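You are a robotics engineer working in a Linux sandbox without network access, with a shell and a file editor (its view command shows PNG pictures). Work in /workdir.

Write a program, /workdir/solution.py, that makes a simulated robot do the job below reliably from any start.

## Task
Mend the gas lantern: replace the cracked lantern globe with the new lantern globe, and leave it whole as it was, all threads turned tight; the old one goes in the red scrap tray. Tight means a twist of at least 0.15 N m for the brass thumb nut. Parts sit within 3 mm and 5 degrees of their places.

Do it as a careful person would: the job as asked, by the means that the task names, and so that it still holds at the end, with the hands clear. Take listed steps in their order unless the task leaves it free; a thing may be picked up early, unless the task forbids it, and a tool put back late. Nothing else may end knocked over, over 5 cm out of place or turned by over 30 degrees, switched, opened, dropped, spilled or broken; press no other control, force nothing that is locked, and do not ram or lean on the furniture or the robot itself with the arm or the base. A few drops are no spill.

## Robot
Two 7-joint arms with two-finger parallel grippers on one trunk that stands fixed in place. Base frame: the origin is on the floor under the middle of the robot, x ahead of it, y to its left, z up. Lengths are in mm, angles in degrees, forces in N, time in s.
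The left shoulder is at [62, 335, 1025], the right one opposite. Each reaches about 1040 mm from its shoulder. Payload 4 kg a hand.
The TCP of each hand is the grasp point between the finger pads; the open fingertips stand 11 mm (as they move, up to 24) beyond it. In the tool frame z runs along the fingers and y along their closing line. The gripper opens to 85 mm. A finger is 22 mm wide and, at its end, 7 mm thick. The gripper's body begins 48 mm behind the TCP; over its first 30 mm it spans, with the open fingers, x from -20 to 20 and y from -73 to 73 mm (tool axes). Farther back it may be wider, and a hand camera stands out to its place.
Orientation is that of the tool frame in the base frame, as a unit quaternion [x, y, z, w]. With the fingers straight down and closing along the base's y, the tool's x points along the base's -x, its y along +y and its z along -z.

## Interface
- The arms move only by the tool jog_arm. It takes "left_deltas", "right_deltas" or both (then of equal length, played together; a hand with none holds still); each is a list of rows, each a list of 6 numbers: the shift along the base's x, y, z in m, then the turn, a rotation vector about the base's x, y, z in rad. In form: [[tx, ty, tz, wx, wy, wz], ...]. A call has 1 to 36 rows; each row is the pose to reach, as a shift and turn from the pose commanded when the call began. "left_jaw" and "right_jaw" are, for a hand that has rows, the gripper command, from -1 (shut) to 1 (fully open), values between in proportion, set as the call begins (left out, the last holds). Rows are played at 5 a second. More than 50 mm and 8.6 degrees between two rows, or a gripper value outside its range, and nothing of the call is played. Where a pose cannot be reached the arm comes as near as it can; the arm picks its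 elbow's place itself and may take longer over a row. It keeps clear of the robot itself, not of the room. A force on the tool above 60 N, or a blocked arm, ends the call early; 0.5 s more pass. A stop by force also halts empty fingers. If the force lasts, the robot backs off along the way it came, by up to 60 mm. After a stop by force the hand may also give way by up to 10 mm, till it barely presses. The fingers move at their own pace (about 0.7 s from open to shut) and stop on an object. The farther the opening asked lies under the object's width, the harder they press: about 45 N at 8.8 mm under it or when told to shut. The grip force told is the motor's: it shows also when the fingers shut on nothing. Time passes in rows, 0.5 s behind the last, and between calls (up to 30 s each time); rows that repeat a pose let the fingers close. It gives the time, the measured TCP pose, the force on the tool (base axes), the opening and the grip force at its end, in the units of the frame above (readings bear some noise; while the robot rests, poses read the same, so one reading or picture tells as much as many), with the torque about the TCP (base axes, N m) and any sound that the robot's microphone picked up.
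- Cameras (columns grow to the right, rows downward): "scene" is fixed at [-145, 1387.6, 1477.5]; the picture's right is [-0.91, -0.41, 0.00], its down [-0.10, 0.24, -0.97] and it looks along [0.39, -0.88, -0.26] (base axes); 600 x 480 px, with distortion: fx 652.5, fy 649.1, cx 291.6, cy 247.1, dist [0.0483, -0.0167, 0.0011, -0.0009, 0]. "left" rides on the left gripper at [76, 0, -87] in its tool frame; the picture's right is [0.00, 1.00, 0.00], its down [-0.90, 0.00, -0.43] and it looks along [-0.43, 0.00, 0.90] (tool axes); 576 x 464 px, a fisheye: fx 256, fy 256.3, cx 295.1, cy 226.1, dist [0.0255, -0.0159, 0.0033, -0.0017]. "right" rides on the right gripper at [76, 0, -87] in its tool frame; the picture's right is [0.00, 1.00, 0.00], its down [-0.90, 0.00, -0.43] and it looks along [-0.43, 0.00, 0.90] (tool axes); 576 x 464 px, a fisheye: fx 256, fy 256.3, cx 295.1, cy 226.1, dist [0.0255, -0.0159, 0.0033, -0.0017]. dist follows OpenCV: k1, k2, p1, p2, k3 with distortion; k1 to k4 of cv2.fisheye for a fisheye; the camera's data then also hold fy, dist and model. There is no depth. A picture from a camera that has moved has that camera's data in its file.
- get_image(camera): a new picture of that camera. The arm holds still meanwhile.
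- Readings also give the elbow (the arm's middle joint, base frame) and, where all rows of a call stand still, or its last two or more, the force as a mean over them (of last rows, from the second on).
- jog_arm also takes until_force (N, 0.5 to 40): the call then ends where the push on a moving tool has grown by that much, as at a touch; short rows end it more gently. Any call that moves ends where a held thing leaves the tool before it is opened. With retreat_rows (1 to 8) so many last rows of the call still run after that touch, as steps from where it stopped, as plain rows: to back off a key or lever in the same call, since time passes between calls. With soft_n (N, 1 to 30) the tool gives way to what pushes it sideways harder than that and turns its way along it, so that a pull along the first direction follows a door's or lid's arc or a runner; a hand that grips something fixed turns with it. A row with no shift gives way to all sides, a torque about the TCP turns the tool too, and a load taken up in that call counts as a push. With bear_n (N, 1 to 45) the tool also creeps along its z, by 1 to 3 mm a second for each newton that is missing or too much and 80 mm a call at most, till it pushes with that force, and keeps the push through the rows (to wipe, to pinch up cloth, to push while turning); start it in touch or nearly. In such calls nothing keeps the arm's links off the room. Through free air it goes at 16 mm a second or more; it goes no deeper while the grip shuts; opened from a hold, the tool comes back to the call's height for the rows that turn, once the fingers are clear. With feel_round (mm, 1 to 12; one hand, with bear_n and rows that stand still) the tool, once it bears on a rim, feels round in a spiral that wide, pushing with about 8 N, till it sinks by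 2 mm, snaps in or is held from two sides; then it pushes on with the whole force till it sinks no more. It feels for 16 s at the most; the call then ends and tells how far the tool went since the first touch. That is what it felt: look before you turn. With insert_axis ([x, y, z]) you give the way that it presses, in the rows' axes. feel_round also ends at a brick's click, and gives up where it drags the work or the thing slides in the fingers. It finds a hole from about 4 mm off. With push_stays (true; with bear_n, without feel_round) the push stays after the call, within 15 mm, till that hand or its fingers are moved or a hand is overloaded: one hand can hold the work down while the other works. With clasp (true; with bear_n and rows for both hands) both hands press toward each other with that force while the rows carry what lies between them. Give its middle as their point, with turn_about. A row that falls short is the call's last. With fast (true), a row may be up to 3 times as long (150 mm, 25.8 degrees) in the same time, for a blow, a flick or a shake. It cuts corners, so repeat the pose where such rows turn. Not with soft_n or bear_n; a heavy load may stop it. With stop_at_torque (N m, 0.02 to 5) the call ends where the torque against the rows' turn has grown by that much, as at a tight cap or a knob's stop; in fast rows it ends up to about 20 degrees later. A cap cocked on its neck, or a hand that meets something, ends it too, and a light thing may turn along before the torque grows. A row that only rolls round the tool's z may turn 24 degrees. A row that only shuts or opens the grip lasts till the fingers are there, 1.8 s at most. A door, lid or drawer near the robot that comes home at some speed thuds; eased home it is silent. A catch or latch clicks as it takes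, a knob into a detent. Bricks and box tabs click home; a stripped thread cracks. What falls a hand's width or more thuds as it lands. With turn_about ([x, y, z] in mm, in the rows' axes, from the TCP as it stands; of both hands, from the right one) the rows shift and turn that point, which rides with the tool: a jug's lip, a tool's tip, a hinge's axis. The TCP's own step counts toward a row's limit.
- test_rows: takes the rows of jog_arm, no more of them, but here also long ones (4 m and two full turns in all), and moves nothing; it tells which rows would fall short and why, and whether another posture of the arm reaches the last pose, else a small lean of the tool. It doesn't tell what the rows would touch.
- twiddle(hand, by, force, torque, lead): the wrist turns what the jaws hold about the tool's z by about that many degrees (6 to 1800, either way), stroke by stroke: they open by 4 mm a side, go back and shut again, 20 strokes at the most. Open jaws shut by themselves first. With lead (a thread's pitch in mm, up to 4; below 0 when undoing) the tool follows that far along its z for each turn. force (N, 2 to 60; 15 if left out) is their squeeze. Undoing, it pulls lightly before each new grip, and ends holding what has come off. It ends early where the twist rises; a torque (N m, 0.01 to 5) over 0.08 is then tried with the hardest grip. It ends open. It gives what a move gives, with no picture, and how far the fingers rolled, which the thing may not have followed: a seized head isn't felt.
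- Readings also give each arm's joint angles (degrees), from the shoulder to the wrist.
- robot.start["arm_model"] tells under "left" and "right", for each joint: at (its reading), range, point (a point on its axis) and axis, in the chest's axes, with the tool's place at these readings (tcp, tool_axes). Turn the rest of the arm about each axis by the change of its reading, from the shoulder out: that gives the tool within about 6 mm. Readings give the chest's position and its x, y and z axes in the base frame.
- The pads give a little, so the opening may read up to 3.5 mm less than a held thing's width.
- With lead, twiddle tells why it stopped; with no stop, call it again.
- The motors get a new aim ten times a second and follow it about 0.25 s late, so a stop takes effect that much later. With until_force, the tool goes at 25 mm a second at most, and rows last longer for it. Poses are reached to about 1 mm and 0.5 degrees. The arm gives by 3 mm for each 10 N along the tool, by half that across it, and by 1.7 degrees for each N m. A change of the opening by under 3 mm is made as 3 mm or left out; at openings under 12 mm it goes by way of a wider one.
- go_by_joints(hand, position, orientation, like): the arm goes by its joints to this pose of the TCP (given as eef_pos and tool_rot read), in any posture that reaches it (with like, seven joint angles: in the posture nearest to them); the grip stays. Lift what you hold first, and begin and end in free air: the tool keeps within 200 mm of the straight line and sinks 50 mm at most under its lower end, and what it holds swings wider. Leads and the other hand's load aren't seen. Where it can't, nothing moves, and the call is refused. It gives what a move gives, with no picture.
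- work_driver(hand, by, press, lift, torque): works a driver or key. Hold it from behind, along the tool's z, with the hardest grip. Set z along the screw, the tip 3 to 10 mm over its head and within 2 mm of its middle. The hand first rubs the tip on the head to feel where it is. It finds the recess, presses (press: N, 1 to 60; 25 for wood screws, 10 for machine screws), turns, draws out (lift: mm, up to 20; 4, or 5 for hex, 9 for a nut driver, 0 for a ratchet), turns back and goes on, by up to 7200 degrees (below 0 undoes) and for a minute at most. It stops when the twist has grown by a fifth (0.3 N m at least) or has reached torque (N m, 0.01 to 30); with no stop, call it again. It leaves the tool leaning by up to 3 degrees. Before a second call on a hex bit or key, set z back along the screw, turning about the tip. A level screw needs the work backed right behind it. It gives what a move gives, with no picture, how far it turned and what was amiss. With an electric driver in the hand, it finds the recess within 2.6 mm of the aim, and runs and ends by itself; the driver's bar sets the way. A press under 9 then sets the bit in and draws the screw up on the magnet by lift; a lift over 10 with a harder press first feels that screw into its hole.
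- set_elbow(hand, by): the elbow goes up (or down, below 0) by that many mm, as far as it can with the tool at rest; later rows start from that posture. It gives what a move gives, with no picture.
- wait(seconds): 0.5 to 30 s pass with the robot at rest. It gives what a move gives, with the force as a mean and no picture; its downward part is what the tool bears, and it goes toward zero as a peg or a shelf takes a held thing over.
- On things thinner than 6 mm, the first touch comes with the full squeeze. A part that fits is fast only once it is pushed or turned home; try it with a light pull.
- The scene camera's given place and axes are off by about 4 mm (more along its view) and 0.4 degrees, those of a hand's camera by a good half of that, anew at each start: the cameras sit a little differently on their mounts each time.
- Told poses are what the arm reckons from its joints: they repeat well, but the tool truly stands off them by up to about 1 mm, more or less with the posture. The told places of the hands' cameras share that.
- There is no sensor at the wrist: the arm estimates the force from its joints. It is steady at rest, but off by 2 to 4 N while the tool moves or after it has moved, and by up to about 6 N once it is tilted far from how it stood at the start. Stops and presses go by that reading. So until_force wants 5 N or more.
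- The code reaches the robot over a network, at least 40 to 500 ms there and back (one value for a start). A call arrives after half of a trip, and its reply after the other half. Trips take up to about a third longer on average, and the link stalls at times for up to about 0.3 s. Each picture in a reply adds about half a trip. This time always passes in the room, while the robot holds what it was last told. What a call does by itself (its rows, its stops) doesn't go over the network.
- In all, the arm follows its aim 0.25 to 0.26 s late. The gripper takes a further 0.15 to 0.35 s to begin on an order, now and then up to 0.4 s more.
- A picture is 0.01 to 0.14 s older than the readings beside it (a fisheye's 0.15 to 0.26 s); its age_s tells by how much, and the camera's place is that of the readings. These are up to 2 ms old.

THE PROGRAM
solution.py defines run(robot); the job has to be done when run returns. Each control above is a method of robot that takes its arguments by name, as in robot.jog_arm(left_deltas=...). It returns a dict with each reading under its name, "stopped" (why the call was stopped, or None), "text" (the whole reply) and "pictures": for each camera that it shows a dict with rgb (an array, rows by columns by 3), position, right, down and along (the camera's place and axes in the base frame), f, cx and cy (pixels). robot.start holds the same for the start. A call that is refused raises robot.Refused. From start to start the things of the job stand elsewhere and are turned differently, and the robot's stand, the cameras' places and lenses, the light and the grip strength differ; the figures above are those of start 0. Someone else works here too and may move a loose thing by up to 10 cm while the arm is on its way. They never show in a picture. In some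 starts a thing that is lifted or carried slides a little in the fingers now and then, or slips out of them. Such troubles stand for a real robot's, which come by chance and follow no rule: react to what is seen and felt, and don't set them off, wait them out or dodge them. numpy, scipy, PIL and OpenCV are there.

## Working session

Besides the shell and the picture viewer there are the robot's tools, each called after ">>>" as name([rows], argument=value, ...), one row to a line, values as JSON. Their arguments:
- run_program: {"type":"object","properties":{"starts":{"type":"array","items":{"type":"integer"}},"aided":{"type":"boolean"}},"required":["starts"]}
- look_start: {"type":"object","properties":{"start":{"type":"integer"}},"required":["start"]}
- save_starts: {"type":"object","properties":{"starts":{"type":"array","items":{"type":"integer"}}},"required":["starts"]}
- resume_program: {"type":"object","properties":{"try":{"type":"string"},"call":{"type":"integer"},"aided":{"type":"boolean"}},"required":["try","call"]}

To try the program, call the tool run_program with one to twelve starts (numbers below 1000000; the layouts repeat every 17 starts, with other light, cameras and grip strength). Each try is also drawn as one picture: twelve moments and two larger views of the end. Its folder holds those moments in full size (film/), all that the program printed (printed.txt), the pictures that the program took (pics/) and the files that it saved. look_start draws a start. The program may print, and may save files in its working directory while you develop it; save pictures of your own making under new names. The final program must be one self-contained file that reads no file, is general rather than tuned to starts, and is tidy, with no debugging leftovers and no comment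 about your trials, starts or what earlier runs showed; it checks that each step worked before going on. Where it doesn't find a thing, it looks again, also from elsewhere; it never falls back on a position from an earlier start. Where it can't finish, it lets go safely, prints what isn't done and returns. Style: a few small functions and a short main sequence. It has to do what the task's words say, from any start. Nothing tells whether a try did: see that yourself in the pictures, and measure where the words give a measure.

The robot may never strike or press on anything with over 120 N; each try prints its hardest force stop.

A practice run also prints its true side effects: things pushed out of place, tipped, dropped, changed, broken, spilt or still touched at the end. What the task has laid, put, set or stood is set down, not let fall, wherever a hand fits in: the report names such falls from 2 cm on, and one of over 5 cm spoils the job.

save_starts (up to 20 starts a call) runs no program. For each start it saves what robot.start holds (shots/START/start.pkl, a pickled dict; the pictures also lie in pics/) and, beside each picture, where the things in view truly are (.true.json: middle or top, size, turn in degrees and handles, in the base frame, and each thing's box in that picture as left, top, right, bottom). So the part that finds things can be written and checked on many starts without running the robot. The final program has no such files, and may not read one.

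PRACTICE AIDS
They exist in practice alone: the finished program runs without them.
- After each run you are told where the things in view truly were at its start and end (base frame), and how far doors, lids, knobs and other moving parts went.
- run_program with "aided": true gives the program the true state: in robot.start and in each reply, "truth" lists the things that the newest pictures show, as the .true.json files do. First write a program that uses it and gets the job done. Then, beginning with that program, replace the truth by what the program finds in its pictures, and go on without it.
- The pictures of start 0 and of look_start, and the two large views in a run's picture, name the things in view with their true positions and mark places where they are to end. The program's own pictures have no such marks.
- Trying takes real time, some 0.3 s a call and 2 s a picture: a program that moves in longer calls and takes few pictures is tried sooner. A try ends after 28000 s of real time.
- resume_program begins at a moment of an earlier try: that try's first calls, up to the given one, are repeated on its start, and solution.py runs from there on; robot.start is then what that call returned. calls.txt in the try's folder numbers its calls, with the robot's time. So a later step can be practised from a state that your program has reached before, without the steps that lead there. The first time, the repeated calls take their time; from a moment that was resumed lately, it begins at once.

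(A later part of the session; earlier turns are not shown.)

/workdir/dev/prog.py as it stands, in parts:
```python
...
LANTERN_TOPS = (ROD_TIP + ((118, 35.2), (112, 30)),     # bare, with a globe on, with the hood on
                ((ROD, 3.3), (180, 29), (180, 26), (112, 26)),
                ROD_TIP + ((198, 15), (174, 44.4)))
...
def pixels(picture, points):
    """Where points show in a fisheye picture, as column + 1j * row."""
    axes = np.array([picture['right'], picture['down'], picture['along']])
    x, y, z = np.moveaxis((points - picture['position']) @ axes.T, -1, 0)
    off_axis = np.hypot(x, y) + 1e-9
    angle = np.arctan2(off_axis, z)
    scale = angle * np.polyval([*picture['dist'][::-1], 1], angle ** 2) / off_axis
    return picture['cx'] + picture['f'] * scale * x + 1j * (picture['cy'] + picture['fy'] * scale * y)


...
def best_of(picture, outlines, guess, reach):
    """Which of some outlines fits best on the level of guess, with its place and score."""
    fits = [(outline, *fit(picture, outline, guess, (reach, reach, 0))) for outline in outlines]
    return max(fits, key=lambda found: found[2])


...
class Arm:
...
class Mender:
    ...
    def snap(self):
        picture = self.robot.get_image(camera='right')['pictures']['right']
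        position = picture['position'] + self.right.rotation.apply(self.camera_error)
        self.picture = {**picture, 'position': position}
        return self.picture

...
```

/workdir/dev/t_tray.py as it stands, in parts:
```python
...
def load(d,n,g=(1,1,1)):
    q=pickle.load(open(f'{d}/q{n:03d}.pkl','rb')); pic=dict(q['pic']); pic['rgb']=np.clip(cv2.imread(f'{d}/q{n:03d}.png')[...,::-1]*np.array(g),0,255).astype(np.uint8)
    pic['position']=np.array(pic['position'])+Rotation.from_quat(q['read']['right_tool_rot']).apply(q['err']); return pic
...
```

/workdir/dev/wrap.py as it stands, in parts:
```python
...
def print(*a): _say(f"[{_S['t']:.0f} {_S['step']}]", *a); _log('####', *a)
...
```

>>> run_program(starts=[4013,4014,4015,4016,4017,5101,5203,5305,5407,5509,5611,5713])

```text
start 4013: the program ran to its end; ended at 776 s after 348 calls; force stops 0; side effects: none; picture: runs/054_start4013/film.png
truly, at the start (base frame, mm): new lantern globe middle [532.0, -86.0, 894.0], turned 141.0 degrees; lantern hood middle [505.0, 50.0, 1046.0], turned -90.0 degrees; brass thumb nut middle [505.0, 50.0, 1066.0], turned -90.0 degrees; cracked lantern globe middle [505.0, 50.0, 1006.0], turned -90.0 degrees; red scrap tray top [532.0, 266.0, 864.0], turned -55.0 degrees; purple gas lantern middle [505.0, 50.0, 964.0], turned -90.0 degrees; red scrap tray middle [532.0, 266.0, 872.0], turned -55.0 degrees; lantern leaflet middle [694.0, -80.0, 993.0], turned -90.0 degrees
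truly, at the end (base frame, mm): new lantern globe middle [502.0, 46.0, 1006.0], turned 141.0 degrees; lantern hood middle [503.0, 46.0, 1046.0], turned -92.0 degrees; brass thumb nut middle [503.0, 46.0, 1066.0], turned 80.0 degrees; cracked lantern globe middle [531.0, 265.0, 898.0], turned -91.0 degrees; red scrap tray top [532.0, 266.0, 864.0], turned -55.0 degrees; purple gas lantern middle [503.0, 46.0, 964.0], turned -91.0 degrees; red scrap tray middle [532.0, 266.0, 872.0], turned -55.0 degrees; lantern leaflet middle [694.0, -80.0, 993.0], turned -90.0 degrees
truly, parts that move: roti press handle turns from 0 (shut) to 80 (open) degrees: -0 at the start, -0 to -0 on the way, -0 at the end; pressure lamp air pump slides from 0 (shut) to 35 (open) mm: -0 at the start, -0 to -0 on the way, -0 at the end; pressure lamp spark button slides from 0 (shut) to 4 (open) mm: -0 at the start, -0 to -0 on the way, -0 at the end; pressure lamp fuel valve turns from 0 (shut) to 120 (open) degrees: 0 at the start, 0 to 0 on the way, 0 at the end; coconut press plate slides from 0 (shut) to 122 (open) mm: 0 at the start, 0 to 0 on the way, 0 at the end

start 4014: the program ran to its end; ended at 678 s after 348 calls; force stops 0; side effects: none; picture: runs/054_start4014/film.png
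truly, at the start (base frame, mm): new lantern globe middle [557.0, -166.0, 894.0], turned -47.0 degrees; lantern hood middle [555.0, 0.0, 1046.0], turned -90.0 degrees; brass thumb nut middle [555.0, 0.0, 1066.0], turned -90.0 degrees; cracked lantern globe middle [555.0, 0.0, 1006.0], turned -90.0 degrees; red scrap tray top [557.0, 232.0, 864.0], turned -77.0 degrees; purple gas lantern middle [555.0, 0.0, 964.0], turned -90.0 degrees; red scrap tray middle [557.0, 232.0, 872.0], turned -77.0 degrees
truly, at the end (base frame, mm): new lantern globe middle [556.0, 0.0, 1006.0], turned -47.0 degrees; lantern hood middle [555.0, 0.0, 1046.0], turned -99.0 degrees; brass thumb nut middle [555.0, 0.0, 1066.0], turned 71.0 degrees; cracked lantern globe middle [554.0, 234.0, 898.0], turned -90.0 degrees; red scrap tray top [557.0, 232.0, 864.0], turned -77.0 degrees; purple gas lantern middle [555.0, 0.0, 964.0], turned -89.0 degrees; lantern leaflet middle [733.0, -137.0, 993.0], turned -89.0 degrees; red scrap tray middle [557.0, 232.0, 872.0], turned -77.0 degrees
truly, parts that move: roti press handle turns from 0 (shut) to 80 (open) degrees: -0 at the start, -0 to -0 on the way, -0 at the end; pressure lamp air pump slides from 0 (shut) to 35 (open) mm: -0 at the start, -0 to -0 on the way, -0 at the end; pressure lamp spark button slides from 0 (shut) to 4 (open) mm: -0 at the start, -0 to -0 on the way, -0 at the end; pressure lamp fuel valve turns from 0 (shut) to 120 (open) degrees: 0 at the start, 0 to 0 on the way, 0 at the end; coconut press plate slides from 0 (shut) to 122 (open) mm: 0 at the start, 0 to 0 on the way, 0 at the end

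start 4015: the program ran to its end; ended at 741 s after 358 calls; force stops 0; side effects: none; picture: runs/054_start4015/film.png
truly, at the start (base frame, mm): new lantern globe middle [474.0, -146.0, 894.0], turned 155.0 degrees; lantern hood middle [505.0, 0.0, 1046.0], turned -90.0 degrees; brass thumb nut middle [505.0, 0.0, 1066.0], turned -90.0 degrees; cracked lantern globe middle [505.0, 0.0, 1006.0], turned -90.0 degrees; red scrap tray top [566.0, 223.0, 864.0], turned -107.0 degrees; purple gas lantern middle [505.0, 0.0, 964.0], turned -90.0 degrees; red scrap tray middle [566.0, 223.0, 872.0], turned -107.0 degrees; lantern leaflet middle [694.0, -130.0, 993.0], turned -90.0 degrees
truly, at the end (base frame, mm): new lantern globe middle [503.0, -1.0, 1006.0], turned 154.0 degrees; lantern hood middle [503.0, -1.0, 1046.0], turned -80.0 degrees; brass thumb nut middle [503.0, -1.0, 1066.0], turned 79.0 degrees; cracked lantern globe middle [564.0, 223.0, 898.0], turned -90.0 degrees; red scrap tray top [566.0, 223.0, 864.0], turned -107.0 degrees; purple gas lantern middle [503.0, -1.0, 964.0], turned -90.0 degrees; lantern leaflet middle [694.0, -130.0, 993.0], turned -90.0 degrees; red scrap tray middle [566.0, 223.0, 872.0], turned -107.0 degrees
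truly, parts that move: roti press handle turns from 0 (shut) to 80 (open) degrees: -0 at the start, -0 to -0 on the way, -0 at the end; pressure lamp air pump slides from 0 (shut) to 35 (open) mm: -0 at the start, -0 to -0 on the way, -0 at the end; pressure lamp spark button slides from 0 (shut) to 4 (open) mm: -0 at the start, -0 to -0 on the way, -0 at the end; pressure lamp fuel valve turns from 0 (shut) to 120 (open) degrees: 0 at the start, 0 to 0 on the way, 0 at the end; coconut press plate slides from 0 (shut) to 122 (open) mm: 0 at the start, 0 to 0 on the way, 0 at the end; coconut press screw wheel turns from 0 (shut) to 360 (open) degrees: 0 at the start, 0 to 0 on the way, 0 at the end
Mishap: the new globe is no longer where it was.

start 4016: the program ran to its end; ended at 700 s after 358 calls; force stops 0; side effects: none; picture: runs/054_start4016/film.png
truly, at the start (base frame, mm): new lantern globe middle [501.0, -188.0, 894.0], turned -16.0 degrees; lantern hood middle [505.0, -50.0, 1046.0], turned -90.0 degrees; brass thumb nut middle [505.0, -50.0, 1066.0], turned -90.0 degrees; cracked lantern globe middle [505.0, -50.0, 1006.0], turned -90.0 degrees; red scrap tray top [604.0, 115.0, 864.0], turned -93.0 degrees; purple gas lantern middle [505.0, -50.0, 964.0], turned -90.0 degrees
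truly, at the end (base frame, mm): new lantern globe middle [505.0, -50.0, 1006.0], turned -18.0 degrees; lantern hood middle [506.0, -51.0, 1046.0], turned -86.0 degrees; brass thumb nut middle [505.0, -50.0, 1066.0], turned 58.0 degrees; cracked lantern globe middle [603.0, 116.0, 898.0], turned -90.0 degrees; red scrap tray top [604.0, 115.0, 864.0], turned -93.0 degrees; purple gas lantern middle [505.0, -50.0, 964.0], turned -91.0 degrees; lantern leaflet middle [694.0, -180.0, 993.0], turned -90.0 degrees
truly, parts that move: roti press handle turns from 0 (shut) to 80 (open) degrees: -0 at the start, -0 to -0 on the way, -0 at the end; pressure lamp air pump slides from 0 (shut) to 35 (open) mm: -0 at the start, -0 to -0 on the way, -0 at the end; pressure lamp spark button slides from 0 (shut) to 4 (open) mm: -0 at the start, -0 to -0 on the way, -0 at the end; coconut press plate slides from 0 (shut) to 122 (open) mm: 0 at the start, 0 to 0 on the way, 0 at the end; pressure lamp fuel valve turns from 0 (shut) to 120 (open) degrees: 0 at the start, 0 to 0 on the way, 0 at the end
Mishap: the new globe is no longer where it was.

start 4017: the program ran to its end; ended at 713 s after 356 calls; force stops 0; side effects: none; picture: runs/054_start4017/film.png
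truly, at the start (base frame, mm): new lantern globe middle [554.0, -237.0, 894.0], turned -109.0 degrees; lantern hood middle [555.0, -50.0, 1046.0], turned -90.0 degrees; brass thumb nut middle [555.0, -50.0, 1066.0], turned -90.0 degrees; cracked lantern globe middle [555.0, -50.0, 1006.0], turned -90.0 degrees; red scrap tray top [640.0, 184.0, 864.0], turned -84.0 degrees; purple gas lantern middle [555.0, -50.0, 964.0], turned -90.0 degrees; red scrap tray middle [640.0, 184.0, 872.0], turned -84.0 degrees
truly, at the end (base frame, mm): new lantern globe middle [553.0, -51.0, 1006.0], turned -109.0 degrees; lantern hood middle [554.0, -52.0, 1046.0], turned -90.0 degrees; brass thumb nut middle [554.0, -51.0, 1066.0], turned 73.0 degrees; cracked lantern globe middle [638.0, 187.0, 898.0], turned -90.0 degrees; red scrap tray top [640.0, 184.0, 864.0], turned -84.0 degrees; purple gas lantern middle [554.0, -51.0, 964.0], turned -91.0 degrees; lantern leaflet middle [744.0, -180.0, 993.0], turned -90.0 degrees
truly, parts that move: roti press handle turns from 0 (shut) to 80 (open) degrees: -0 at the start, -0 to -0 on the way, -0 at the end; pressure lamp air pump slides from 0 (shut) to 35 (open) mm: -0 at the start, -0 to -0 on the way, -0 at the end; pressure lamp spark button slides from 0 (shut) to 4 (open) mm: -0 at the start, -0 to -0 on the way, -0 at the end; coconut press plate slides from 0 (shut) to 122 (open) mm: 0 at the start, 0 to 0 on the way, 0 at the end; pressure lamp fuel valve turns from 0 (shut) to 120 (open) degrees: 0 at the start, 0 to 0 on the way, 0 at the end
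Mishap: the hood is no longer where it was.

start 5101: the program ran to its end; ended at 674 s after 348 calls; force stops 0; side effects: none; picture: runs/054_start5101/film.png
truly, at the start (base frame, mm): new lantern globe middle [532.0, -86.0, 894.0], turned 141.0 degrees; lantern hood middle [505.0, 50.0, 1046.0], turned -90.0 degrees; brass thumb nut middle [505.0, 50.0, 1066.0], turned -90.0 degrees; cracked lantern globe middle [505.0, 50.0, 1006.0], turned -90.0 degrees; red scrap tray top [532.0, 266.0, 864.0], turned -55.0 degrees; purple gas lantern middle [505.0, 50.0, 964.0], turned -90.0 degrees; red scrap tray middle [532.0, 266.0, 872.0], turned -55.0 degrees; lantern leaflet middle [694.0, -80.0, 993.0], turned -90.0 degrees
truly, at the end (base frame, mm): new lantern globe middle [506.0, 53.0, 1006.0], turned 142.0 degrees; lantern hood middle [507.0, 52.0, 1046.0], turned -90.0 degrees; brass thumb nut middle [507.0, 52.0, 1066.0], turned 81.0 degrees; cracked lantern globe middle [527.0, 270.0, 898.0], turned -90.0 degrees; red scrap tray top [532.0, 266.0, 864.0], turned -55.0 degrees; purple gas lantern middle [507.0, 52.0, 964.0], turned -89.0 degrees; red scrap tray middle [532.0, 266.0, 872.0], turned -55.0 degrees; lantern leaflet middle [694.0, -80.0, 993.0], turned -90.0 degrees
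truly, parts that move: roti press handle turns from 0 (shut) to 80 (open) degrees: -0 at the start, -0 to -0 on the way, -0 at the end; pressure lamp air pump slides from 0 (shut) to 35 (open) mm: -0 at the start, -0 to -0 on the way, -0 at the end; pressure lamp spark button slides from 0 (shut) to 4 (open) mm: -0 at the start, -0 to -0 on the way, -0 at the end; pressure lamp fuel valve turns from 0 (shut) to 120 (open) degrees: 0 at the start, 0 to 0 on the way, 0 at the end; coconut press plate slides from 0 (shut) to 122 (open) mm: 0 at the start, 0 to 0 on the way, 0 at the end

start 5203: the program ran to its end; ended at 735 s after 348 calls; force stops 0; side effects: none; picture: runs/054_start5203/film.png
truly, at the start (base frame, mm): new lantern globe middle [532.0, -86.0, 894.0], turned 141.0 degrees; lantern hood middle [505.0, 50.0, 1046.0], turned -90.0 degrees; brass thumb nut middle [505.0, 50.0, 1066.0], turned -90.0 degrees; cracked lantern globe middle [505.0, 50.0, 1006.0], turned -90.0 degrees; red scrap tray top [532.0, 266.0, 864.0], turned -55.0 degrees; purple gas lantern middle [505.0, 50.0, 964.0], turned -90.0 degrees; red scrap tray middle [532.0, 266.0, 872.0], turned -55.0 degrees; lantern leaflet middle [694.0, -80.0, 993.0], turned -90.0 degrees
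truly, at the end (base frame, mm): new lantern globe middle [503.0, 50.0, 1006.0], turned 141.0 degrees; lantern hood middle [505.0, 49.0, 1046.0], turned -91.0 degrees; brass thumb nut middle [504.0, 50.0, 1066.0], turned 101.0 degrees; cracked lantern globe middle [529.0, 267.0, 898.0], turned -90.0 degrees; red scrap tray top [532.0, 266.0, 864.0], turned -55.0 degrees; purple gas lantern middle [504.0, 50.0, 964.0], turned -90.0 degrees; red scrap tray middle [532.0, 266.0, 872.0], turned -55.0 degrees; lantern leaflet middle [694.0, -80.0, 993.0], turned -90.0 degrees
truly, parts that move: roti press handle turns from 0 (shut) to 80 (open) degrees: -0 at the start, -0 to -0 on the way, -0 at the end; pressure lamp air pump slides from 0 (shut) to 35 (open) mm: -0 at the start, -0 to -0 on the way, -0 at the end; pressure lamp spark button slides from 0 (shut) to 4 (open) mm: -0 at the start, -0 to -0 on the way, -0 at the end; pressure lamp fuel valve turns from 0 (shut) to 120 (open) degrees: 0 at the start, 0 to 0 on the way, 0 at the end; coconut press plate slides from 0 (shut) to 122 (open) mm: 0 at the start, 0 to 0 on the way, 0 at the end

start 5305: the program ran to its end; ended at 797 s after 363 calls; force stops 0; side effects: none; picture: runs/054_start5305/film.png
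truly, at the start (base frame, mm): new lantern globe middle [532.0, -86.0, 894.0], turned 141.0 degrees; lantern hood middle [505.0, 50.0, 1046.0], turned -90.0 degrees; brass thumb nut middle [505.0, 50.0, 1066.0], turned -90.0 degrees; cracked lantern globe middle [505.0, 50.0, 1006.0], turned -90.0 degrees; red scrap tray top [532.0, 266.0, 864.0], turned -55.0 degrees; purple gas lantern middle [505.0, 50.0, 964.0], turned -90.0 degrees; red scrap tray middle [532.0, 266.0, 872.0], turned -55.0 degrees; lantern leaflet middle [694.0, -80.0, 993.0], turned -90.0 degrees
truly, at the end (base frame, mm): new lantern globe middle [503.0, 48.0, 1006.0], turned 141.0 degrees; lantern hood middle [503.0, 48.0, 1046.0], turned -91.0 degrees; brass thumb nut middle [503.0, 48.0, 1066.0], turned 86.0 degrees; cracked lantern globe middle [529.0, 267.0, 898.0], turned -90.0 degrees; red scrap tray top [532.0, 266.0, 864.0], turned -55.0 degrees; purple gas lantern middle [503.0, 48.0, 964.0], turned -91.0 degrees; red scrap tray middle [532.0, 266.0, 872.0], turned -55.0 degrees; lantern leaflet middle [694.0, -80.0, 993.0], turned -90.0 degrees
truly, parts that move: roti press handle turns from 0 (shut) to 80 (open) degrees: -0 at the start, -0 to -0 on the way, -0 at the end; pressure lamp air pump slides from 0 (shut) to 35 (open) mm: -0 at the start, -0 to -0 on the way, -0 at the end; pressure lamp spark button slides from 0 (shut) to 4 (open) mm: -0 at the start, -0 to -0 on the way, -0 at the end; pressure lamp fuel valve turns from 0 (shut) to 120 (open) degrees: 0 at the start, 0 to 0 on the way, 0 at the end; coconut press plate slides from 0 (shut) to 122 (open) mm: 0 at the start, 0 to 0 on the way, 0 at the end
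Mishap: the nut is no longer where it was.

start 5407: the program ran to its end; ended at 684 s after 348 calls; force stops 0; side effects: none; picture: runs/054_start5407/film.png
truly, at the start (base frame, mm): new lantern globe middle [532.0, -86.0, 894.0], turned 141.0 degrees; lantern hood middle [505.0, 50.0, 1046.0], turned -90.0 degrees; brass thumb nut middle [505.0, 50.0, 1066.0], turned -90.0 degrees; cracked lantern globe middle [505.0, 50.0, 1006.0], turned -90.0 degrees; red scrap tray top [532.0, 266.0, 864.0], turned -55.0 degrees; purple gas lantern middle [505.0, 50.0, 964.0], turned -90.0 degrees; red scrap tray middle [532.0, 266.0, 872.0], turned -55.0 degrees; lantern leaflet middle [694.0, -80.0, 993.0], turned -90.0 degrees
truly, at the end (base frame, mm): new lantern globe middle [505.0, 50.0, 1006.0], turned 142.0 degrees; lantern hood middle [506.0, 50.0, 1046.0], turned -91.0 degrees; brass thumb nut middle [506.0, 50.0, 1066.0], turned 78.0 degrees; cracked lantern globe middle [530.0, 267.0, 898.0], turned -94.0 degrees; red scrap tray top [532.0, 266.0, 864.0], turned -55.0 degrees; purple gas lantern middle [506.0, 50.0, 964.0], turned -90.0 degrees; red scrap tray middle [532.0, 266.0, 872.0], turned -55.0 degrees; lantern leaflet middle [694.0, -80.0, 993.0], turned -90.0 degrees
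truly, parts that move: roti press handle turns from 0 (shut) to 80 (open) degrees: -0 at the start, -0 to -0 on the way, -0 at the end; pressure lamp air pump slides from 0 (shut) to 35 (open) mm: -0 at the start, -0 to -0 on the way, -0 at the end; pressure lamp spark button slides from 0 (shut) to 4 (open) mm: -0 at the start, -0 to -0 on the way, -0 at the end; pressure lamp fuel valve turns from 0 (shut) to 120 (open) degrees: 0 at the start, 0 to 0 on the way, 0 at the end; coconut press plate slides from 0 (shut) to 122 (open) mm: 0 at the start, 0 to 0 on the way, 0 at the end

start 5509: the program ran to its end; ended at 884 s after 364 calls; force stops 0; side effects: none; picture: runs/054_start5509/film.png
truly, at the start (base frame, mm): new lantern globe middle [532.0, -86.0, 894.0], turned 141.0 degrees; lantern hood middle [505.0, 50.0, 1046.0], turned -90.0 degrees; brass thumb nut middle [505.0, 50.0, 1066.0], turned -90.0 degrees; cracked lantern globe middle [505.0, 50.0, 1006.0], turned -90.0 degrees; red scrap tray top [532.0, 266.0, 864.0], turned -55.0 degrees; purple gas lantern middle [505.0, 50.0, 964.0], turned -90.0 degrees; red scrap tray middle [532.0, 266.0, 872.0], turned -55.0 degrees; lantern leaflet middle [694.0, -80.0, 993.0], turned -90.0 degrees
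truly, at the end (base frame, mm): new lantern globe middle [502.0, 46.0, 1006.0], turned 141.0 degrees; lantern hood middle [501.0, 46.0, 1046.0], turned -91.0 degrees; brass thumb nut middle [501.0, 47.0, 1066.0], turned 88.0 degrees; cracked lantern globe middle [530.0, 267.0, 898.0], turned -91.0 degrees; red scrap tray top [532.0, 266.0, 864.0], turned -55.0 degrees; purple gas lantern middle [501.0, 47.0, 964.0], turned -91.0 degrees; red scrap tray middle [532.0, 266.0, 872.0], turned -55.0 degrees; lantern leaflet middle [694.0, -80.0, 993.0], turned -90.0 degrees
truly, parts that move: roti press handle turns from 0 (shut) to 80 (open) degrees: -0 at the start, -0 to -0 on the way, -0 at the end; pressure lamp air pump slides from 0 (shut) to 35 (open) mm: -0 at the start, -0 to -0 on the way, -0 at the end; pressure lamp spark button slides from 0 (shut) to 4 (open) mm: -0 at the start, -0 to -0 on the way, -0 at the end; pressure lamp fuel valve turns from 0 (shut) to 120 (open) degrees: 0 at the start, 0 to 0 on the way, 0 at the end; coconut press plate slides from 0 (shut) to 122 (open) mm: 0 at the start, 0 to 0 on the way, 0 at the end
Mishap: the new globe is no longer where it was.

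start 5611: the program ran to its end; ended at 823 s after 419 calls; force stops 0; side effects: none; picture: runs/054_start5611/film.png
truly, at the start (base frame, mm): new lantern globe middle [532.0, -86.0, 894.0], turned 141.0 degrees; lantern hood middle [505.0, 50.0, 1046.0], turned -90.0 degrees; brass thumb nut middle [505.0, 50.0, 1066.0], turned -90.0 degrees; cracked lantern globe middle [505.0, 50.0, 1006.0], turned -90.0 degrees; red scrap tray top [532.0, 266.0, 864.0], turned -55.0 degrees; purple gas lantern middle [505.0, 50.0, 964.0], turned -90.0 degrees; red scrap tray middle [532.0, 266.0, 872.0], turned -55.0 degrees; lantern leaflet middle [694.0, -80.0, 993.0], turned -90.0 degrees
truly, at the end (base frame, mm): new lantern globe middle [506.0, 50.0, 1006.0], turned 141.0 degrees; lantern hood middle [507.0, 50.0, 1046.0], turned -91.0 degrees; brass thumb nut middle [507.0, 50.0, 1066.0], turned 127.0 degrees; cracked lantern globe middle [531.0, 268.0, 898.0], turned -94.0 degrees; red scrap tray top [532.0, 266.0, 864.0], turned -55.0 degrees; purple gas lantern middle [507.0, 50.0, 964.0], turned -90.0 degrees; red scrap tray middle [532.0, 266.0, 872.0], turned -55.0 degrees; lantern leaflet middle [694.0, -80.0, 993.0], turned -90.0 degrees
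truly, parts that move: roti press handle turns from 0 (shut) to 80 (open) degrees: -0 at the start, -0 to -0 on the way, -0 at the end; pressure lamp air pump slides from 0 (shut) to 35 (open) mm: -0 at the start, -0 to -0 on the way, -0 at the end; pressure lamp spark button slides from 0 (shut) to 4 (open) mm: -0 at the start, -0 to -0 on the way, -0 at the end; pressure lamp fuel valve turns from 0 (shut) to 120 (open) degrees: 0 at the start, 0 to 0 on the way, 0 at the end; coconut press plate slides from 0 (shut) to 122 (open) mm: 0 at the start, 0 to 0 on the way, 0 at the end
Mishap: the nut slipped out.
Mishap: the fingers missed the nut.

start 5713: the program ran to its end; ended at 848 s after 441 calls; force stops 0; side effects: none; picture: runs/054_start5713/film.png
truly, at the start (base frame, mm): new lantern globe middle [532.0, -86.0, 894.0], turned 141.0 degrees; lantern hood middle [505.0, 50.0, 1046.0], turned -90.0 degrees; brass thumb nut middle [505.0, 50.0, 1066.0], turned -90.0 degrees; cracked lantern globe middle [505.0, 50.0, 1006.0], turned -90.0 degrees; red scrap tray top [532.0, 266.0, 864.0], turned -55.0 degrees; purple gas lantern middle [505.0, 50.0, 964.0], turned -90.0 degrees; red scrap tray middle [532.0, 266.0, 872.0], turned -55.0 degrees; lantern leaflet middle [694.0, -80.0, 993.0], turned -90.0 degrees
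truly, at the end (base frame, mm): new lantern globe middle [507.0, 51.0, 1006.0], turned 146.0 degrees; lantern hood middle [508.0, 52.0, 1046.0], turned -91.0 degrees; brass thumb nut middle [507.0, 53.0, 1066.0], turned 120.0 degrees; cracked lantern globe middle [529.0, 267.0, 898.0], turned -90.0 degrees; red scrap tray top [532.0, 266.0, 864.0], turned -55.0 degrees; purple gas lantern middle [507.0, 53.0, 964.0], turned -90.0 degrees; red scrap tray middle [532.0, 266.0, 872.0], turned -55.0 degrees; lantern leaflet middle [696.0, -80.0, 993.0], turned -90.0 degrees
truly, parts that move: roti press handle turns from 0 (shut) to 80 (open) degrees: -0 at the start, -0 to -0 on the way, -0 at the end; pressure lamp air pump slides from 0 (shut) to 35 (open) mm: -0 at the start, -0 to -0 on the way, -0 at the end; pressure lamp spark button slides from 0 (shut) to 4 (open) mm: -0 at the start, -0 to -0 on the way, -0 at the end; pressure lamp fuel valve turns from 0 (shut) to 120 (open) degrees: 0 at the start, 0 to 0 on the way, 0 at the end; coconut press plate slides from 0 (shut) to 122 (open) mm: 0 at the start, 0 to 0 on the way, 0 at the end
Mishap: the nut slipped out.
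Mishap: the fingers missed the nut.
Mishap: the lantern was not found.
```

```bash
cd /workdir; python3 - <<'EOF'
import sys,glob,json; sys.path.insert(0,'dev')
from prog import *
np.set_printoptions(suppress=True,precision=1)
d='runs/054_start5713'
fs=sorted(glob.glob(d+'/pics/*_right.png'))[1:]
calls=[l.split()[:2] for l in open(d+'/calls.txt') if 'get_image' in l]
print(len(fs),len(calls))
for n,f in enumerate(fs,1):
    if n<52: continue
    j=json.load(open(f[:-4]+'.json')); im=cv2.imread(f)
    pic={k:np.array(v) if isinstance(v,list) else v for k,v in j.items()}; pic['rgb']=im[...,::-1].copy()
    if 'f' not in pic: pic['f']=pic['fx']
    o,p,s=best_of(pic,LANTERN_TOPS,np.array([506,51,859.5]),12)
    print(n,calls[n-1],pic['position'],LANTERN_TOPS.index(o),p[:2],round(float(s),2))
EOF
```

```text
90 90
52 ['239', '441.8'] [ 533.7  -21.  1205.6] 0 [509.1  53.9] 0.53
53 ['246', '454.9'] [ 506.6   49.5 1215. ] 2 [507.1  52.6] 1.15
54 ['250', '458.8'] [ 506.8 -159.9 1214.4] 0 [506.4  46.8] 0.36
55 ['252', '461.2'] [ 506.6   51.1 1214.2] 2 [506.8  53.8] 1.07
56 ['254', '463.4'] [ 506.6 -162.  1215.4] 0 [507.2  52.9] 0.36
57 ['257', '468.9'] [ 530.6 -232.2 1014.7] 0 [492.7  37.7] 0.0
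58 ['261', '474.9'] [ 530.4 -231.4  974.5] 0 [492.3  37.3] 0.0
59 ['268', '486.0'] [ 506.5   52.3 1213.9] 2 [506.8  53.7] 1.16
60 ['270', '488.2'] [ 496.  -170.1 1215.4] 0 [509.1  52.6] 0.4
61 ['272', '489.3'] [ 508.1 -159.7 1214.7] 0 [506.3  46.4] 0.38
62 ['285', '516.7'] [ 506.9 -125.3 1215. ] 2 [507.   55.8] 0.5
63 ['287', '519.0'] [ 577.2  -91.  1015.8] 0 [493.1  39.2] 0.0
64 ['298', '542.2'] [ 607.4 -188.8 1147.5] 2 [508.8  54.1] 0.6
65 ['301', '545.3'] [ 604.4 -184.4 1152.5] 2 [508.7  53.1] 0.54
66 ['304', '548.6'] [ 603.7 -182.7 1157.2] 2 [508.1  54.1] 0.59
67 ['307', '551.8'] [ 603.6 -177.3 1165.1] 2 [508.1  54. ] 0.58
68 ['309', '554.4'] [ 603.4 -170.1 1167.2] 2 [507.8  54.4] 0.58
69 ['311', '557.1'] [ 597.2 -169.7 1173.4] 2 [507.6  55.4] 0.57
70 ['313', '560.8'] [ 506.  -268.2 1215. ] 0 [508.4  44.4] 0.32
71 ['317', '566.8'] [ 507.2   50.7 1215.8] 2 [507.3  52.9] 1.09
72 ['319', '569.8'] [ 496.4 -168.7 1214.7] 0 [506.5  46. ] 0.43
73 ['321', '571.9'] [ 507.7 -125.7 1214.9] 2 [507.3  55.5] 0.52
74 ['323', '573.9'] [ 438.2 -111.4 1215. ] 0 [507.8  54.7] 0.17
75 ['336', '603.2'] [ 506.8 -126.1 1214.5] 2 [507.5  54.3] 0.47
76 ['338', '605.4'] [ 575.5  -90.1 1016.8] 0 [493.2  39.3] 0.0
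77 ['343', '610.6'] [ 507.5 -121.9 1213.4] 2 [507.5  54.7] 0.42
78 ['345', '612.7'] [ 506.9   51.5 1214.3] 2 [506.6  54.4] 1.1
79 ['347', '614.8'] [ 505.9 -122.2 1215.8] 2 [507.9  55.4] 0.44
80 ['350', '621.2'] [ 531.6 -193.7 1013.7] 0 [498.7  57. ] 0.02
81 ['354', '627.3'] [ 532.2 -193.9  974.1] 0 [492.8  37.8] 0.0
82 ['360', '635.4'] [ 532.1  -22.3 1196.6] 2 [508.5  50.7] 0.41
83 ['367', '646.3'] [ 506.3   50.8 1215.2] 2 [507.2  53.7] 1.1
84 ['371', '649.2'] [ 506.4   50.7 1215.2] 2 [507.   53.5] 1.11
85 ['374', '652.3'] [ 506.4   50.8 1215.2] 2 [507.1  53.5] 1.11
86 ['377', '656.7'] [ 506.5   51.8 1214.7] 2 [507.2  53.3] 1.12
87 ['380', '658.7'] [ 506.7   50.3 1214.7] 2 [507.   53.8] 1.09
88 ['384', '663.4'] [ 505.9   50.9 1215.7] 2 [508.2  54.5] 1.08
89 ['387', '666.0'] [ 565.3  100.7 1220. ] 2 [503.2  49.7] 0.64
90 ['432', '831.6'] [ 506.6   51.3 1215.2] 2 [508.   54.6] 1.19
```

View /workdir/runs/054_start5713/film.png

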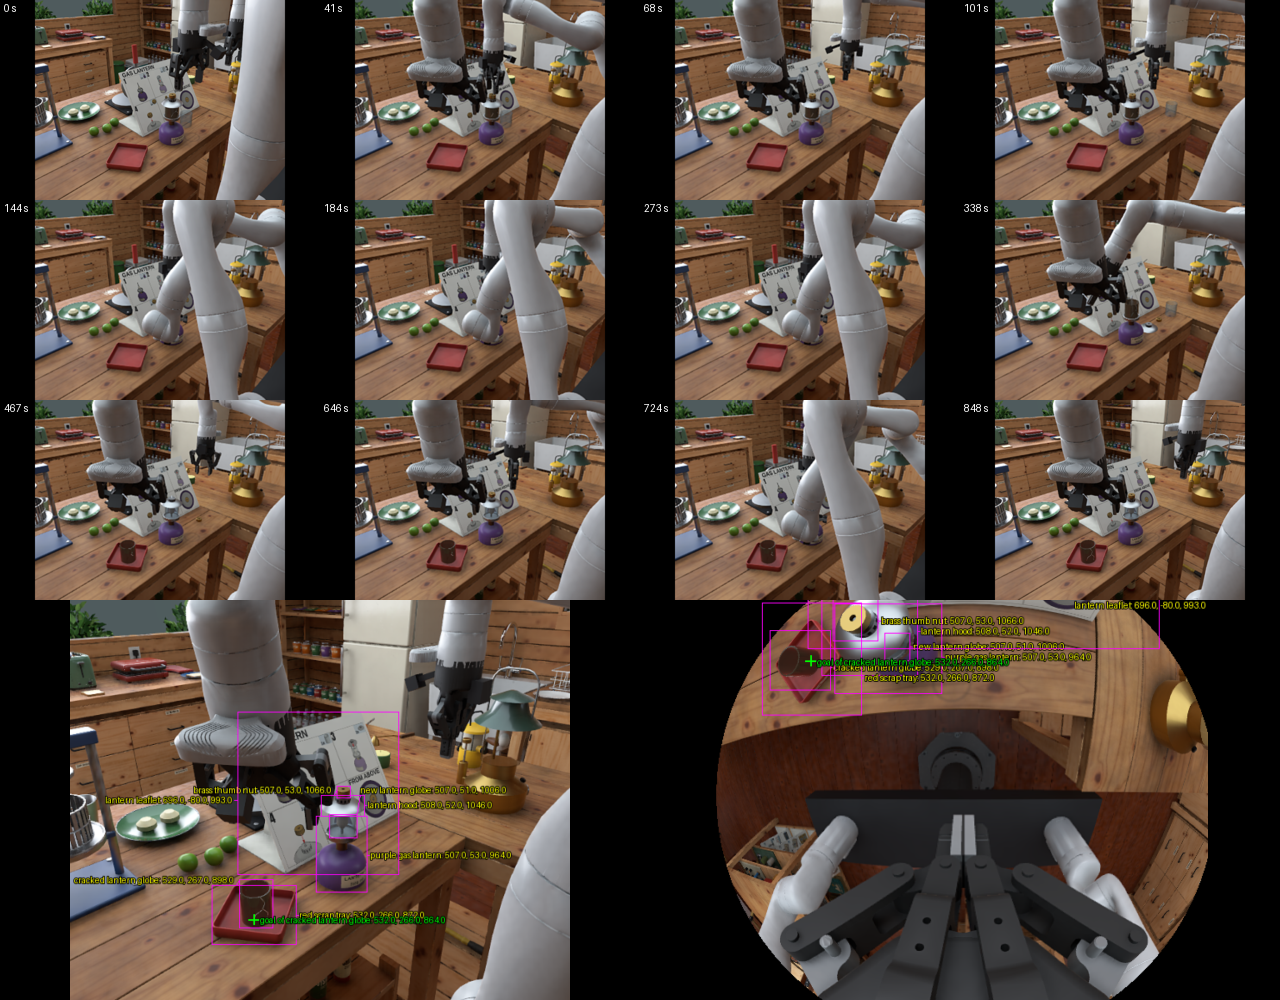

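```bash
cd /workdir; cp solution.py dev/final_053.py; sed -n 286,314p runs/054_start5713/calls.txt | tr '\n' ';'; python3 - <<'EOF'
import glob,cv2,numpy as np
fs=sorted(glob.glob('runs/054_start5713/pics/*_right.png'))[1:]
cv2.imwrite('dev/v.png',np.hstack([cv2.resize(cv2.imread(fs[n-1]),None,fx=.7,fy=.7) for n in (63,64,69,70)]))
EOF
cat > dev/exp12.py <<'EOF'

def run(robot):
    print(robot.start['text'][:1500])
    arm = Arm(robot, 'right'); print('heading', arm.heading, 'lean', arm.lean, arm.rotation.as_matrix().round(2).T.tolist())
    print([j['range'] for j in robot.start['arm_model']['right']['joints']] if 'arm_model' in robot.start else None)
EOF
cat dev/prog.py dev/exp12.py > solution.py
```

```text
286 518.8 s jog_arm;287 519.0 s get_image;288 521.3 s jog_arm;289 524.7 s jog_arm;290 532.0 s jog_arm;291 533.5 s jog_arm;292 535.1 s jog_arm;293 538.2 s jog_arm;294 539.0 s jog_arm;295 539.9 s jog_arm;296 540.7 s jog_arm;297 542.0 s jog_arm;298 542.2 s get_image;299 544.4 s jog_arm;300 545.2 s jog_arm;301 545.3 s get_image;302 547.6 s jog_arm;303 548.4 s jog_arm;304 548.6 s get_image;305 550.8 s jog_arm;306 551.6 s jog_arm;307 551.8 s get_image;308 554.3 s jog_arm;309 554.4 s get_image;310 556.9 s jog_arm;311 557.1 s get_image;312 560.7 s jog_arm;313 560.8 s get_image;314 562.6 s jog_arm;
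```

View /workdir/dev/v.png

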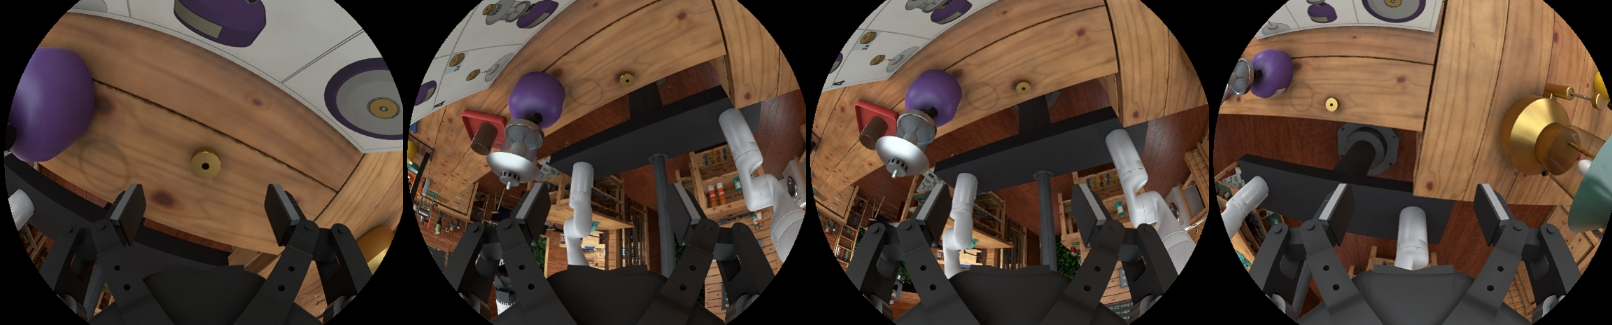

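>>> resume_program(try="054_start5713", call=297)

```text
start 5713: the program crashed; ended at 542 s after 0 calls; force stops 0; side effects: none; picture: runs/055_start5713/film.png
truly, at the start (base frame, mm): new lantern globe middle [532.0, -86.0, 894.0], turned 141.0 degrees; lantern hood middle [505.0, 50.0, 1046.0], turned -90.0 degrees; brass thumb nut middle [505.0, 50.0, 1066.0], turned -90.0 degrees; cracked lantern globe middle [505.0, 50.0, 1006.0], turned -90.0 degrees; red scrap tray top [532.0, 266.0, 864.0], turned -55.0 degrees; purple gas lantern middle [505.0, 50.0, 964.0], turned -90.0 degrees; red scrap tray middle [532.0, 266.0, 872.0], turned -55.0 degrees; lantern leaflet middle [694.0, -80.0, 993.0], turned -90.0 degrees
truly, at the end (base frame, mm): new lantern globe middle [506.0, 50.0, 1006.0], turned 146.0 degrees; lantern hood middle [507.0, 51.0, 1046.0], turned -91.0 degrees; brass thumb nut middle [438.0, -111.0, 868.0], turned 170.0 degrees; cracked lantern globe middle [529.0, 267.0, 898.0], turned -90.0 degrees; red scrap tray top [532.0, 266.0, 864.0], turned -55.0 degrees; lantern leaflet middle [696.0, -80.0, 993.0], turned -90.0 degrees; purple gas lantern middle [506.0, 51.0, 964.0], turned -90.0 degrees; red scrap tray middle [532.0, 266.0, 872.0], turned -55.0 degrees; pressure lamp air pump middle [555.0, -545.0, 1024.0], slid to -0.0 (shut 0.0, open 35.0); pressure lamp middle [467.0, -551.0, 1051.0], turned 0.0 degrees
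truly, parts that move: roti press handle turns from 0 (shut) to 80 (open) degrees: -0 at the start, -0 to -0 on the way, -0 at the end; pressure lamp air pump slides from 0 (shut) to 35 (open) mm: -0 at the start, -0 to -0 on the way, -0 at the end; pressure lamp spark button slides from 0 (shut) to 4 (open) mm: -0 at the start, -0 to -0 on the way, -0 at the end; pressure lamp fuel valve turns from 0 (shut) to 120 (open) degrees: 0 at the start, 0 to 0 on the way, 0 at the end; coconut press plate slides from 0 (shut) to 122 (open) mm: 0 at the start, 0 to 0 on the way, 0 at the end
time_s: 542.0
left_eef_pos: [329.6, 379.6, 1199.8]
left_tool_rot: [0.455, 0.873, -0.083, 0.154]
left_wrist_force: [1.9, 1.0, 1.2]
left_moment: [-0.14, 0.13, -0.15]
left_width: 85.2
left_finger_force: 0.1
left_joint angles: [-9.9, -9.2, 18.6, 89.7, -17.2, 96.6, -99.0]
left_elbow: [-5.1, 323.9, 1440.0]
right_eef_pos: [515.3, -126.1, 1115.0]
right_tool_rot: [0.918, -0.275, -0.271, -0.089]
right_wrist_force: [1.1, -2.9, 0.4]
right_moment: [0.23, -0.07, -0.19]
right_width: 85.2
right_finger_force: 0.4
right_joint angles: [-1.1, 48.2, -40.1, 36.3, -1.6, 117.5, -65.9]
right_elbow: [371.1, -343.1, 1307.9]
right hand out of reach, approached as far as the arm can: row 1 (row 1: joint 6 at its end (1 is at the shoulder); short by 10.0 mm and 5.0 degrees)
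right joints allow a turn about the tool's z of: [110.0, -250.0]
chest position: [-0.2, -0.3, 1024.8]
chest axes: [[1.0, 0.0, 0.0], [0.0, 1.0, 0.0], [0.0, 0.0, 1.0]]
heading -33.59748206105945 lean -33.14230447875937 [[0.7, -0.46, -0.55], [-0.55, -0.83, -0.01], [-0.45, 0.31, -0.84]]
Traceback (most recent call last):
  File "solution.py", line 824, in run
    print([j['range'] for j in robot.start['arm_model']['right']['joints']] if 'arm_model' in robot.start else None)
                               ~~~~~~~~~~~~~~~~~~~~~~~~~~~~~~~~~^^^^^^^^^^
KeyError: 'joints'
```

```bash
cd /workdir; cp dev/final_053.py solution.py; ls runs/0[45]*/log.txt | wc -l; grep -a "out of reach" runs/0[345]*/log.txt | sed 's/ F \[[^]]*\]//; s/right hand out of reach, approached as far as the arm can//; s/(1 is at the shoulder)//' | cut -c6-200 | head -30; grep -n "rise()" dev/prog.py
```

```text
48
031_start13/log.txt:c175 617.0 r [ 524.9 -186.8 1121.5] h54 l0 w 67.6 j [ 162  -54   74   63 -119 -118  176]   : row 7 (row 7: joint 6, 7 at its end ; short by 7.0 mm and 0.0 degrees)
031_start13/log.txt:c213 690.4 r [ 499.2 -220.4  995.5] h65 l-12 w 47.2 j [ 161  -65   78   81 -115 -117  176]   : row 8 (row 8: joint 6, 7 at its end ; short by 9.0 mm and 7.0 degrees)
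031_start13/log.txt:c268 786.5 r [ 442.1 -273.6 1127. ] h50 l-10 w 47.2 j [ 147  -44   79   76 -135 -117  175]   : row 7 (row 7: joint 6, 7 at its end ; short by 6.0 mm and 8.0 degrees)
031_start13/log.txt:c289 835.8 r [ 525.9 -181.8  912.5] h71 l0 w 27.5 j [ 162  -84   62   91  -97 -117  175]   : row 13 (row 13: joint 6, 7 at its end ; short by 1.0 mm and 6.0 degrees)
031_start13/log.txt:c294 843.6 r [ 524.8 -182.6  933.4] h71 l0 w 67.2 j [ 162  -82   62   90  -99 -117  176]   : row 2 (row 2: joint 6, 7 at its end ; short by 23.0 mm and 0.0 degrees)
031_start13/log.txt:c297 846.2 r [ 522.6 -182.   954.6] h71 l0 w 67.2 j [ 162  -79   62   88 -101 -118  175]   : row 1 (row 1: joint 6, 7 at its end ; short by 11.0 mm and 0.0 degrees)
039_start32/log.txt:c107 681.0 r [ 534.5 -236.7 1128.4] h64 l-28 w 85.1 j [ 34  41  33  41   3 118  60]   : row 10 (row 10: joint 6 at its end ; short by 2.0 mm and 3.0 degrees)
040_start103/log.txt:c186 375.7 r [ 530.   260.5 1110.3] h2 l35 w 77.5 j [ 64  61  30   2   0  97 -52]   : row 7 (row 7: joint 4 at its end ; short by 17.0 mm and 0.0 degrees)
040_start103/log.txt:c187 377.4 r [ 529.7  258.6 1118.4] h2 l35 w 77.5 j [ 64  61  30   1   0  97 -51]   : row 1 (row 1: joint 4 at its end ; short by 10.0 mm and 0.0 degrees)
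040_start104/log.txt:c184 396.1 r [ 546.1  224.4 1038.6] h-18 l35 w 77.9 j [ 63  67  42   2  -6 101 -69]   : row 5 (row 5: joint 4 at its end ; short by 27.0 mm and 0.0 degrees)
040_start104/log.txt:c185 397.9 r [ 545.2  223.3 1048. ] h-17 l35 w 77.9 j [ 63  67  42   2  -6 102 -68]   : row 1 (row 1: joint 4 at its end ; short by 21.0 mm and 0.0 degrees)
041_start108/log.txt:c189 421.1 r [ 611.9  115.2 1106.8] h-27 l35 w 77.5 j [ 54  62  53   2 -16 106 -66]   : row 7 (row 7: joint 4 at its end ; short by 22.0 mm and 0.0 degrees)
041_start108/log.txt:c190 422.9 r [ 610.7  112.9 1116.4] h-27 l35 w 77.5 j [ 54  61  53   2 -16 106 -65]   : row 1 (row 1: joint 4 at its end ; short by 12.0 mm and 0.0 degrees)
041_start109/log.txt:c184 340.1 r [ 639.1   86.8 1095.1] h-30 l35 w 78.0 j [ 50  62  27   2   9 105 -67]   : row 7 (row 7: joint 4 at its end ; short by 32.0 mm and 0.0 degrees)
041_start109/log.txt:c185 341.3 r [ 638.1   85.9 1100.6] h-30 l35 w 78.0 j [ 50  62  27   1   9 106 -66]   : row 1 (row 1: joint 4 at its end ; short by 27.0 mm and 0.0 degrees)
041_start110/log.txt:c188 340.1 r [ 647.6   94.3 1076.1] h-30 l35 w 78.0 j [ 51  64  49   2 -13 103 -67]   : row 6 (row 6: joint 4 at its end ; short by 22.0 mm and 0.0 degrees)
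041_start110/log.txt:c189 341.6 r [ 646.9   92.9 1083.8] h-29 l35 w 78.0 j [ 50  64  49   1 -13 104 -67]   : row 1 (row 1: joint 4 at its end ; short by 18.0 mm and 0.0 degrees)
041_start112/log.txt:c184 380.7 r [ 541.5  183.9 1106.6] h-21 l35 w 78.0 j [ 62  62  30   2   7 106 -68]   : row 7 (row 7: joint 4 at its end ; short by 21.0 mm and 0.0 degrees)
041_start112/log.txt:c185 381.9 r [ 540.6  182.6 1110.7] h-21 l35 w 78.0 j [ 62  62  30   1   7 107 -68]   : row 1 (row 1: joint 4 at its end ; short by 16.0 mm and 0.0 degrees)
043_start2008/log.txt:c186 373.2 r [ 553.5  225.5 1025.6] h-18 l35 w 78.1 j [ 62  68  40   2  -5 100 -70]   : row 4 (row 4: joint 4 at its end ; short by 11.0 mm and 0.0 degrees)
043_start2008/log.txt:c187 374.9 r [ 552.4  224.  1035.6] h-17 l35 w 78.1 j [ 63  68  42   2  -7 101 -69]   : row 1 (row 1: joint 4 at its end ; short by 23.0 mm and 0.0 degrees)
043_start2012/log.txt:c188 348.8 r [ 613.8  113.6 1101.4] h-27 l35 w 77.3 j [ 54  62  35   2   1 106 -66]   : row 7 (row 7: joint 4 at its end ; short by 25.0 mm and 0.0 degrees)
043_start2012/log.txt:c189 350.4 r [ 612.5  112.  1109.9] h-27 l35 w 77.3 j [ 54  61  36   2   1 106 -66]   : row 1 (row 1: joint 4 at its end ; short by 18.0 mm and 0.0 degrees)
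050_start2013/log.txt:c193 358.8 r [ 638.4   87.6 1099.7] h-30 l35 w 77.6 j [ 51  62  52   2 -15 105 -66]   : row 7 (row 7: joint 4 at its end ; short by 29.0 mm and 0.0 degrees)
050_start2013/log.txt:c194 360.5 r [ 636.6   86.5 1108.1] h-29 l35 w 77.6 j [ 51  62  52   1 -15 106 -66]   : row 1 (row 1: joint 4 at its end ; short by 20.0 mm and 0.0 degrees)
050_start2014/log.txt:c197 380.2 r [ 649.7   94.4 1068.1] h-30 l35 w 77.7 j [ 51  65  55   2 -19 103 -67]   : row 6 (row 6: joint 4 at its end ; short by 29.0 mm and 0.0 degrees)
050_start2014/log.txt:c198 381.9 r [ 648.8   93.3 1077.7] h-29 l35 w 77.7 j [ 50  64  55   1 -19 104 -66]   : row 1 (row 1: joint 4 at its end ; short by 21.0 mm and 0.0 degrees)
050_start2016/log.txt:c195 413.0 r [ 547.6  183.2 1100.7] h-20 l35 w 77.7 j [ 61  62  34   2   3 106 -67]   : row 7 (row 7: joint 4 at its end ; short by 26.0 mm and 0.0 degrees)
050_start2016/log.txt:c196 414.9 r [ 546.4  181.6 1108.4] h-20 l35 w 77.7 j [ 61  62  35   1   2 106 -67]   : row 1 (row 1: joint 4 at its end ; short by 19.0 mm and 0.0 degrees)
050_start2024/log.txt:c197 460.8 r [ 529.5  259.7 1115.8] h3 l35 w 77.7 j [ 64  61  31   2   0  97 -51]   : row 7 (row 7: joint 4 at its end ; short by 11.0 mm and 0.0 degrees)
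350:        self.rise()
425:        self.rise()
577:        self.rise()
625:        self.rise()
```

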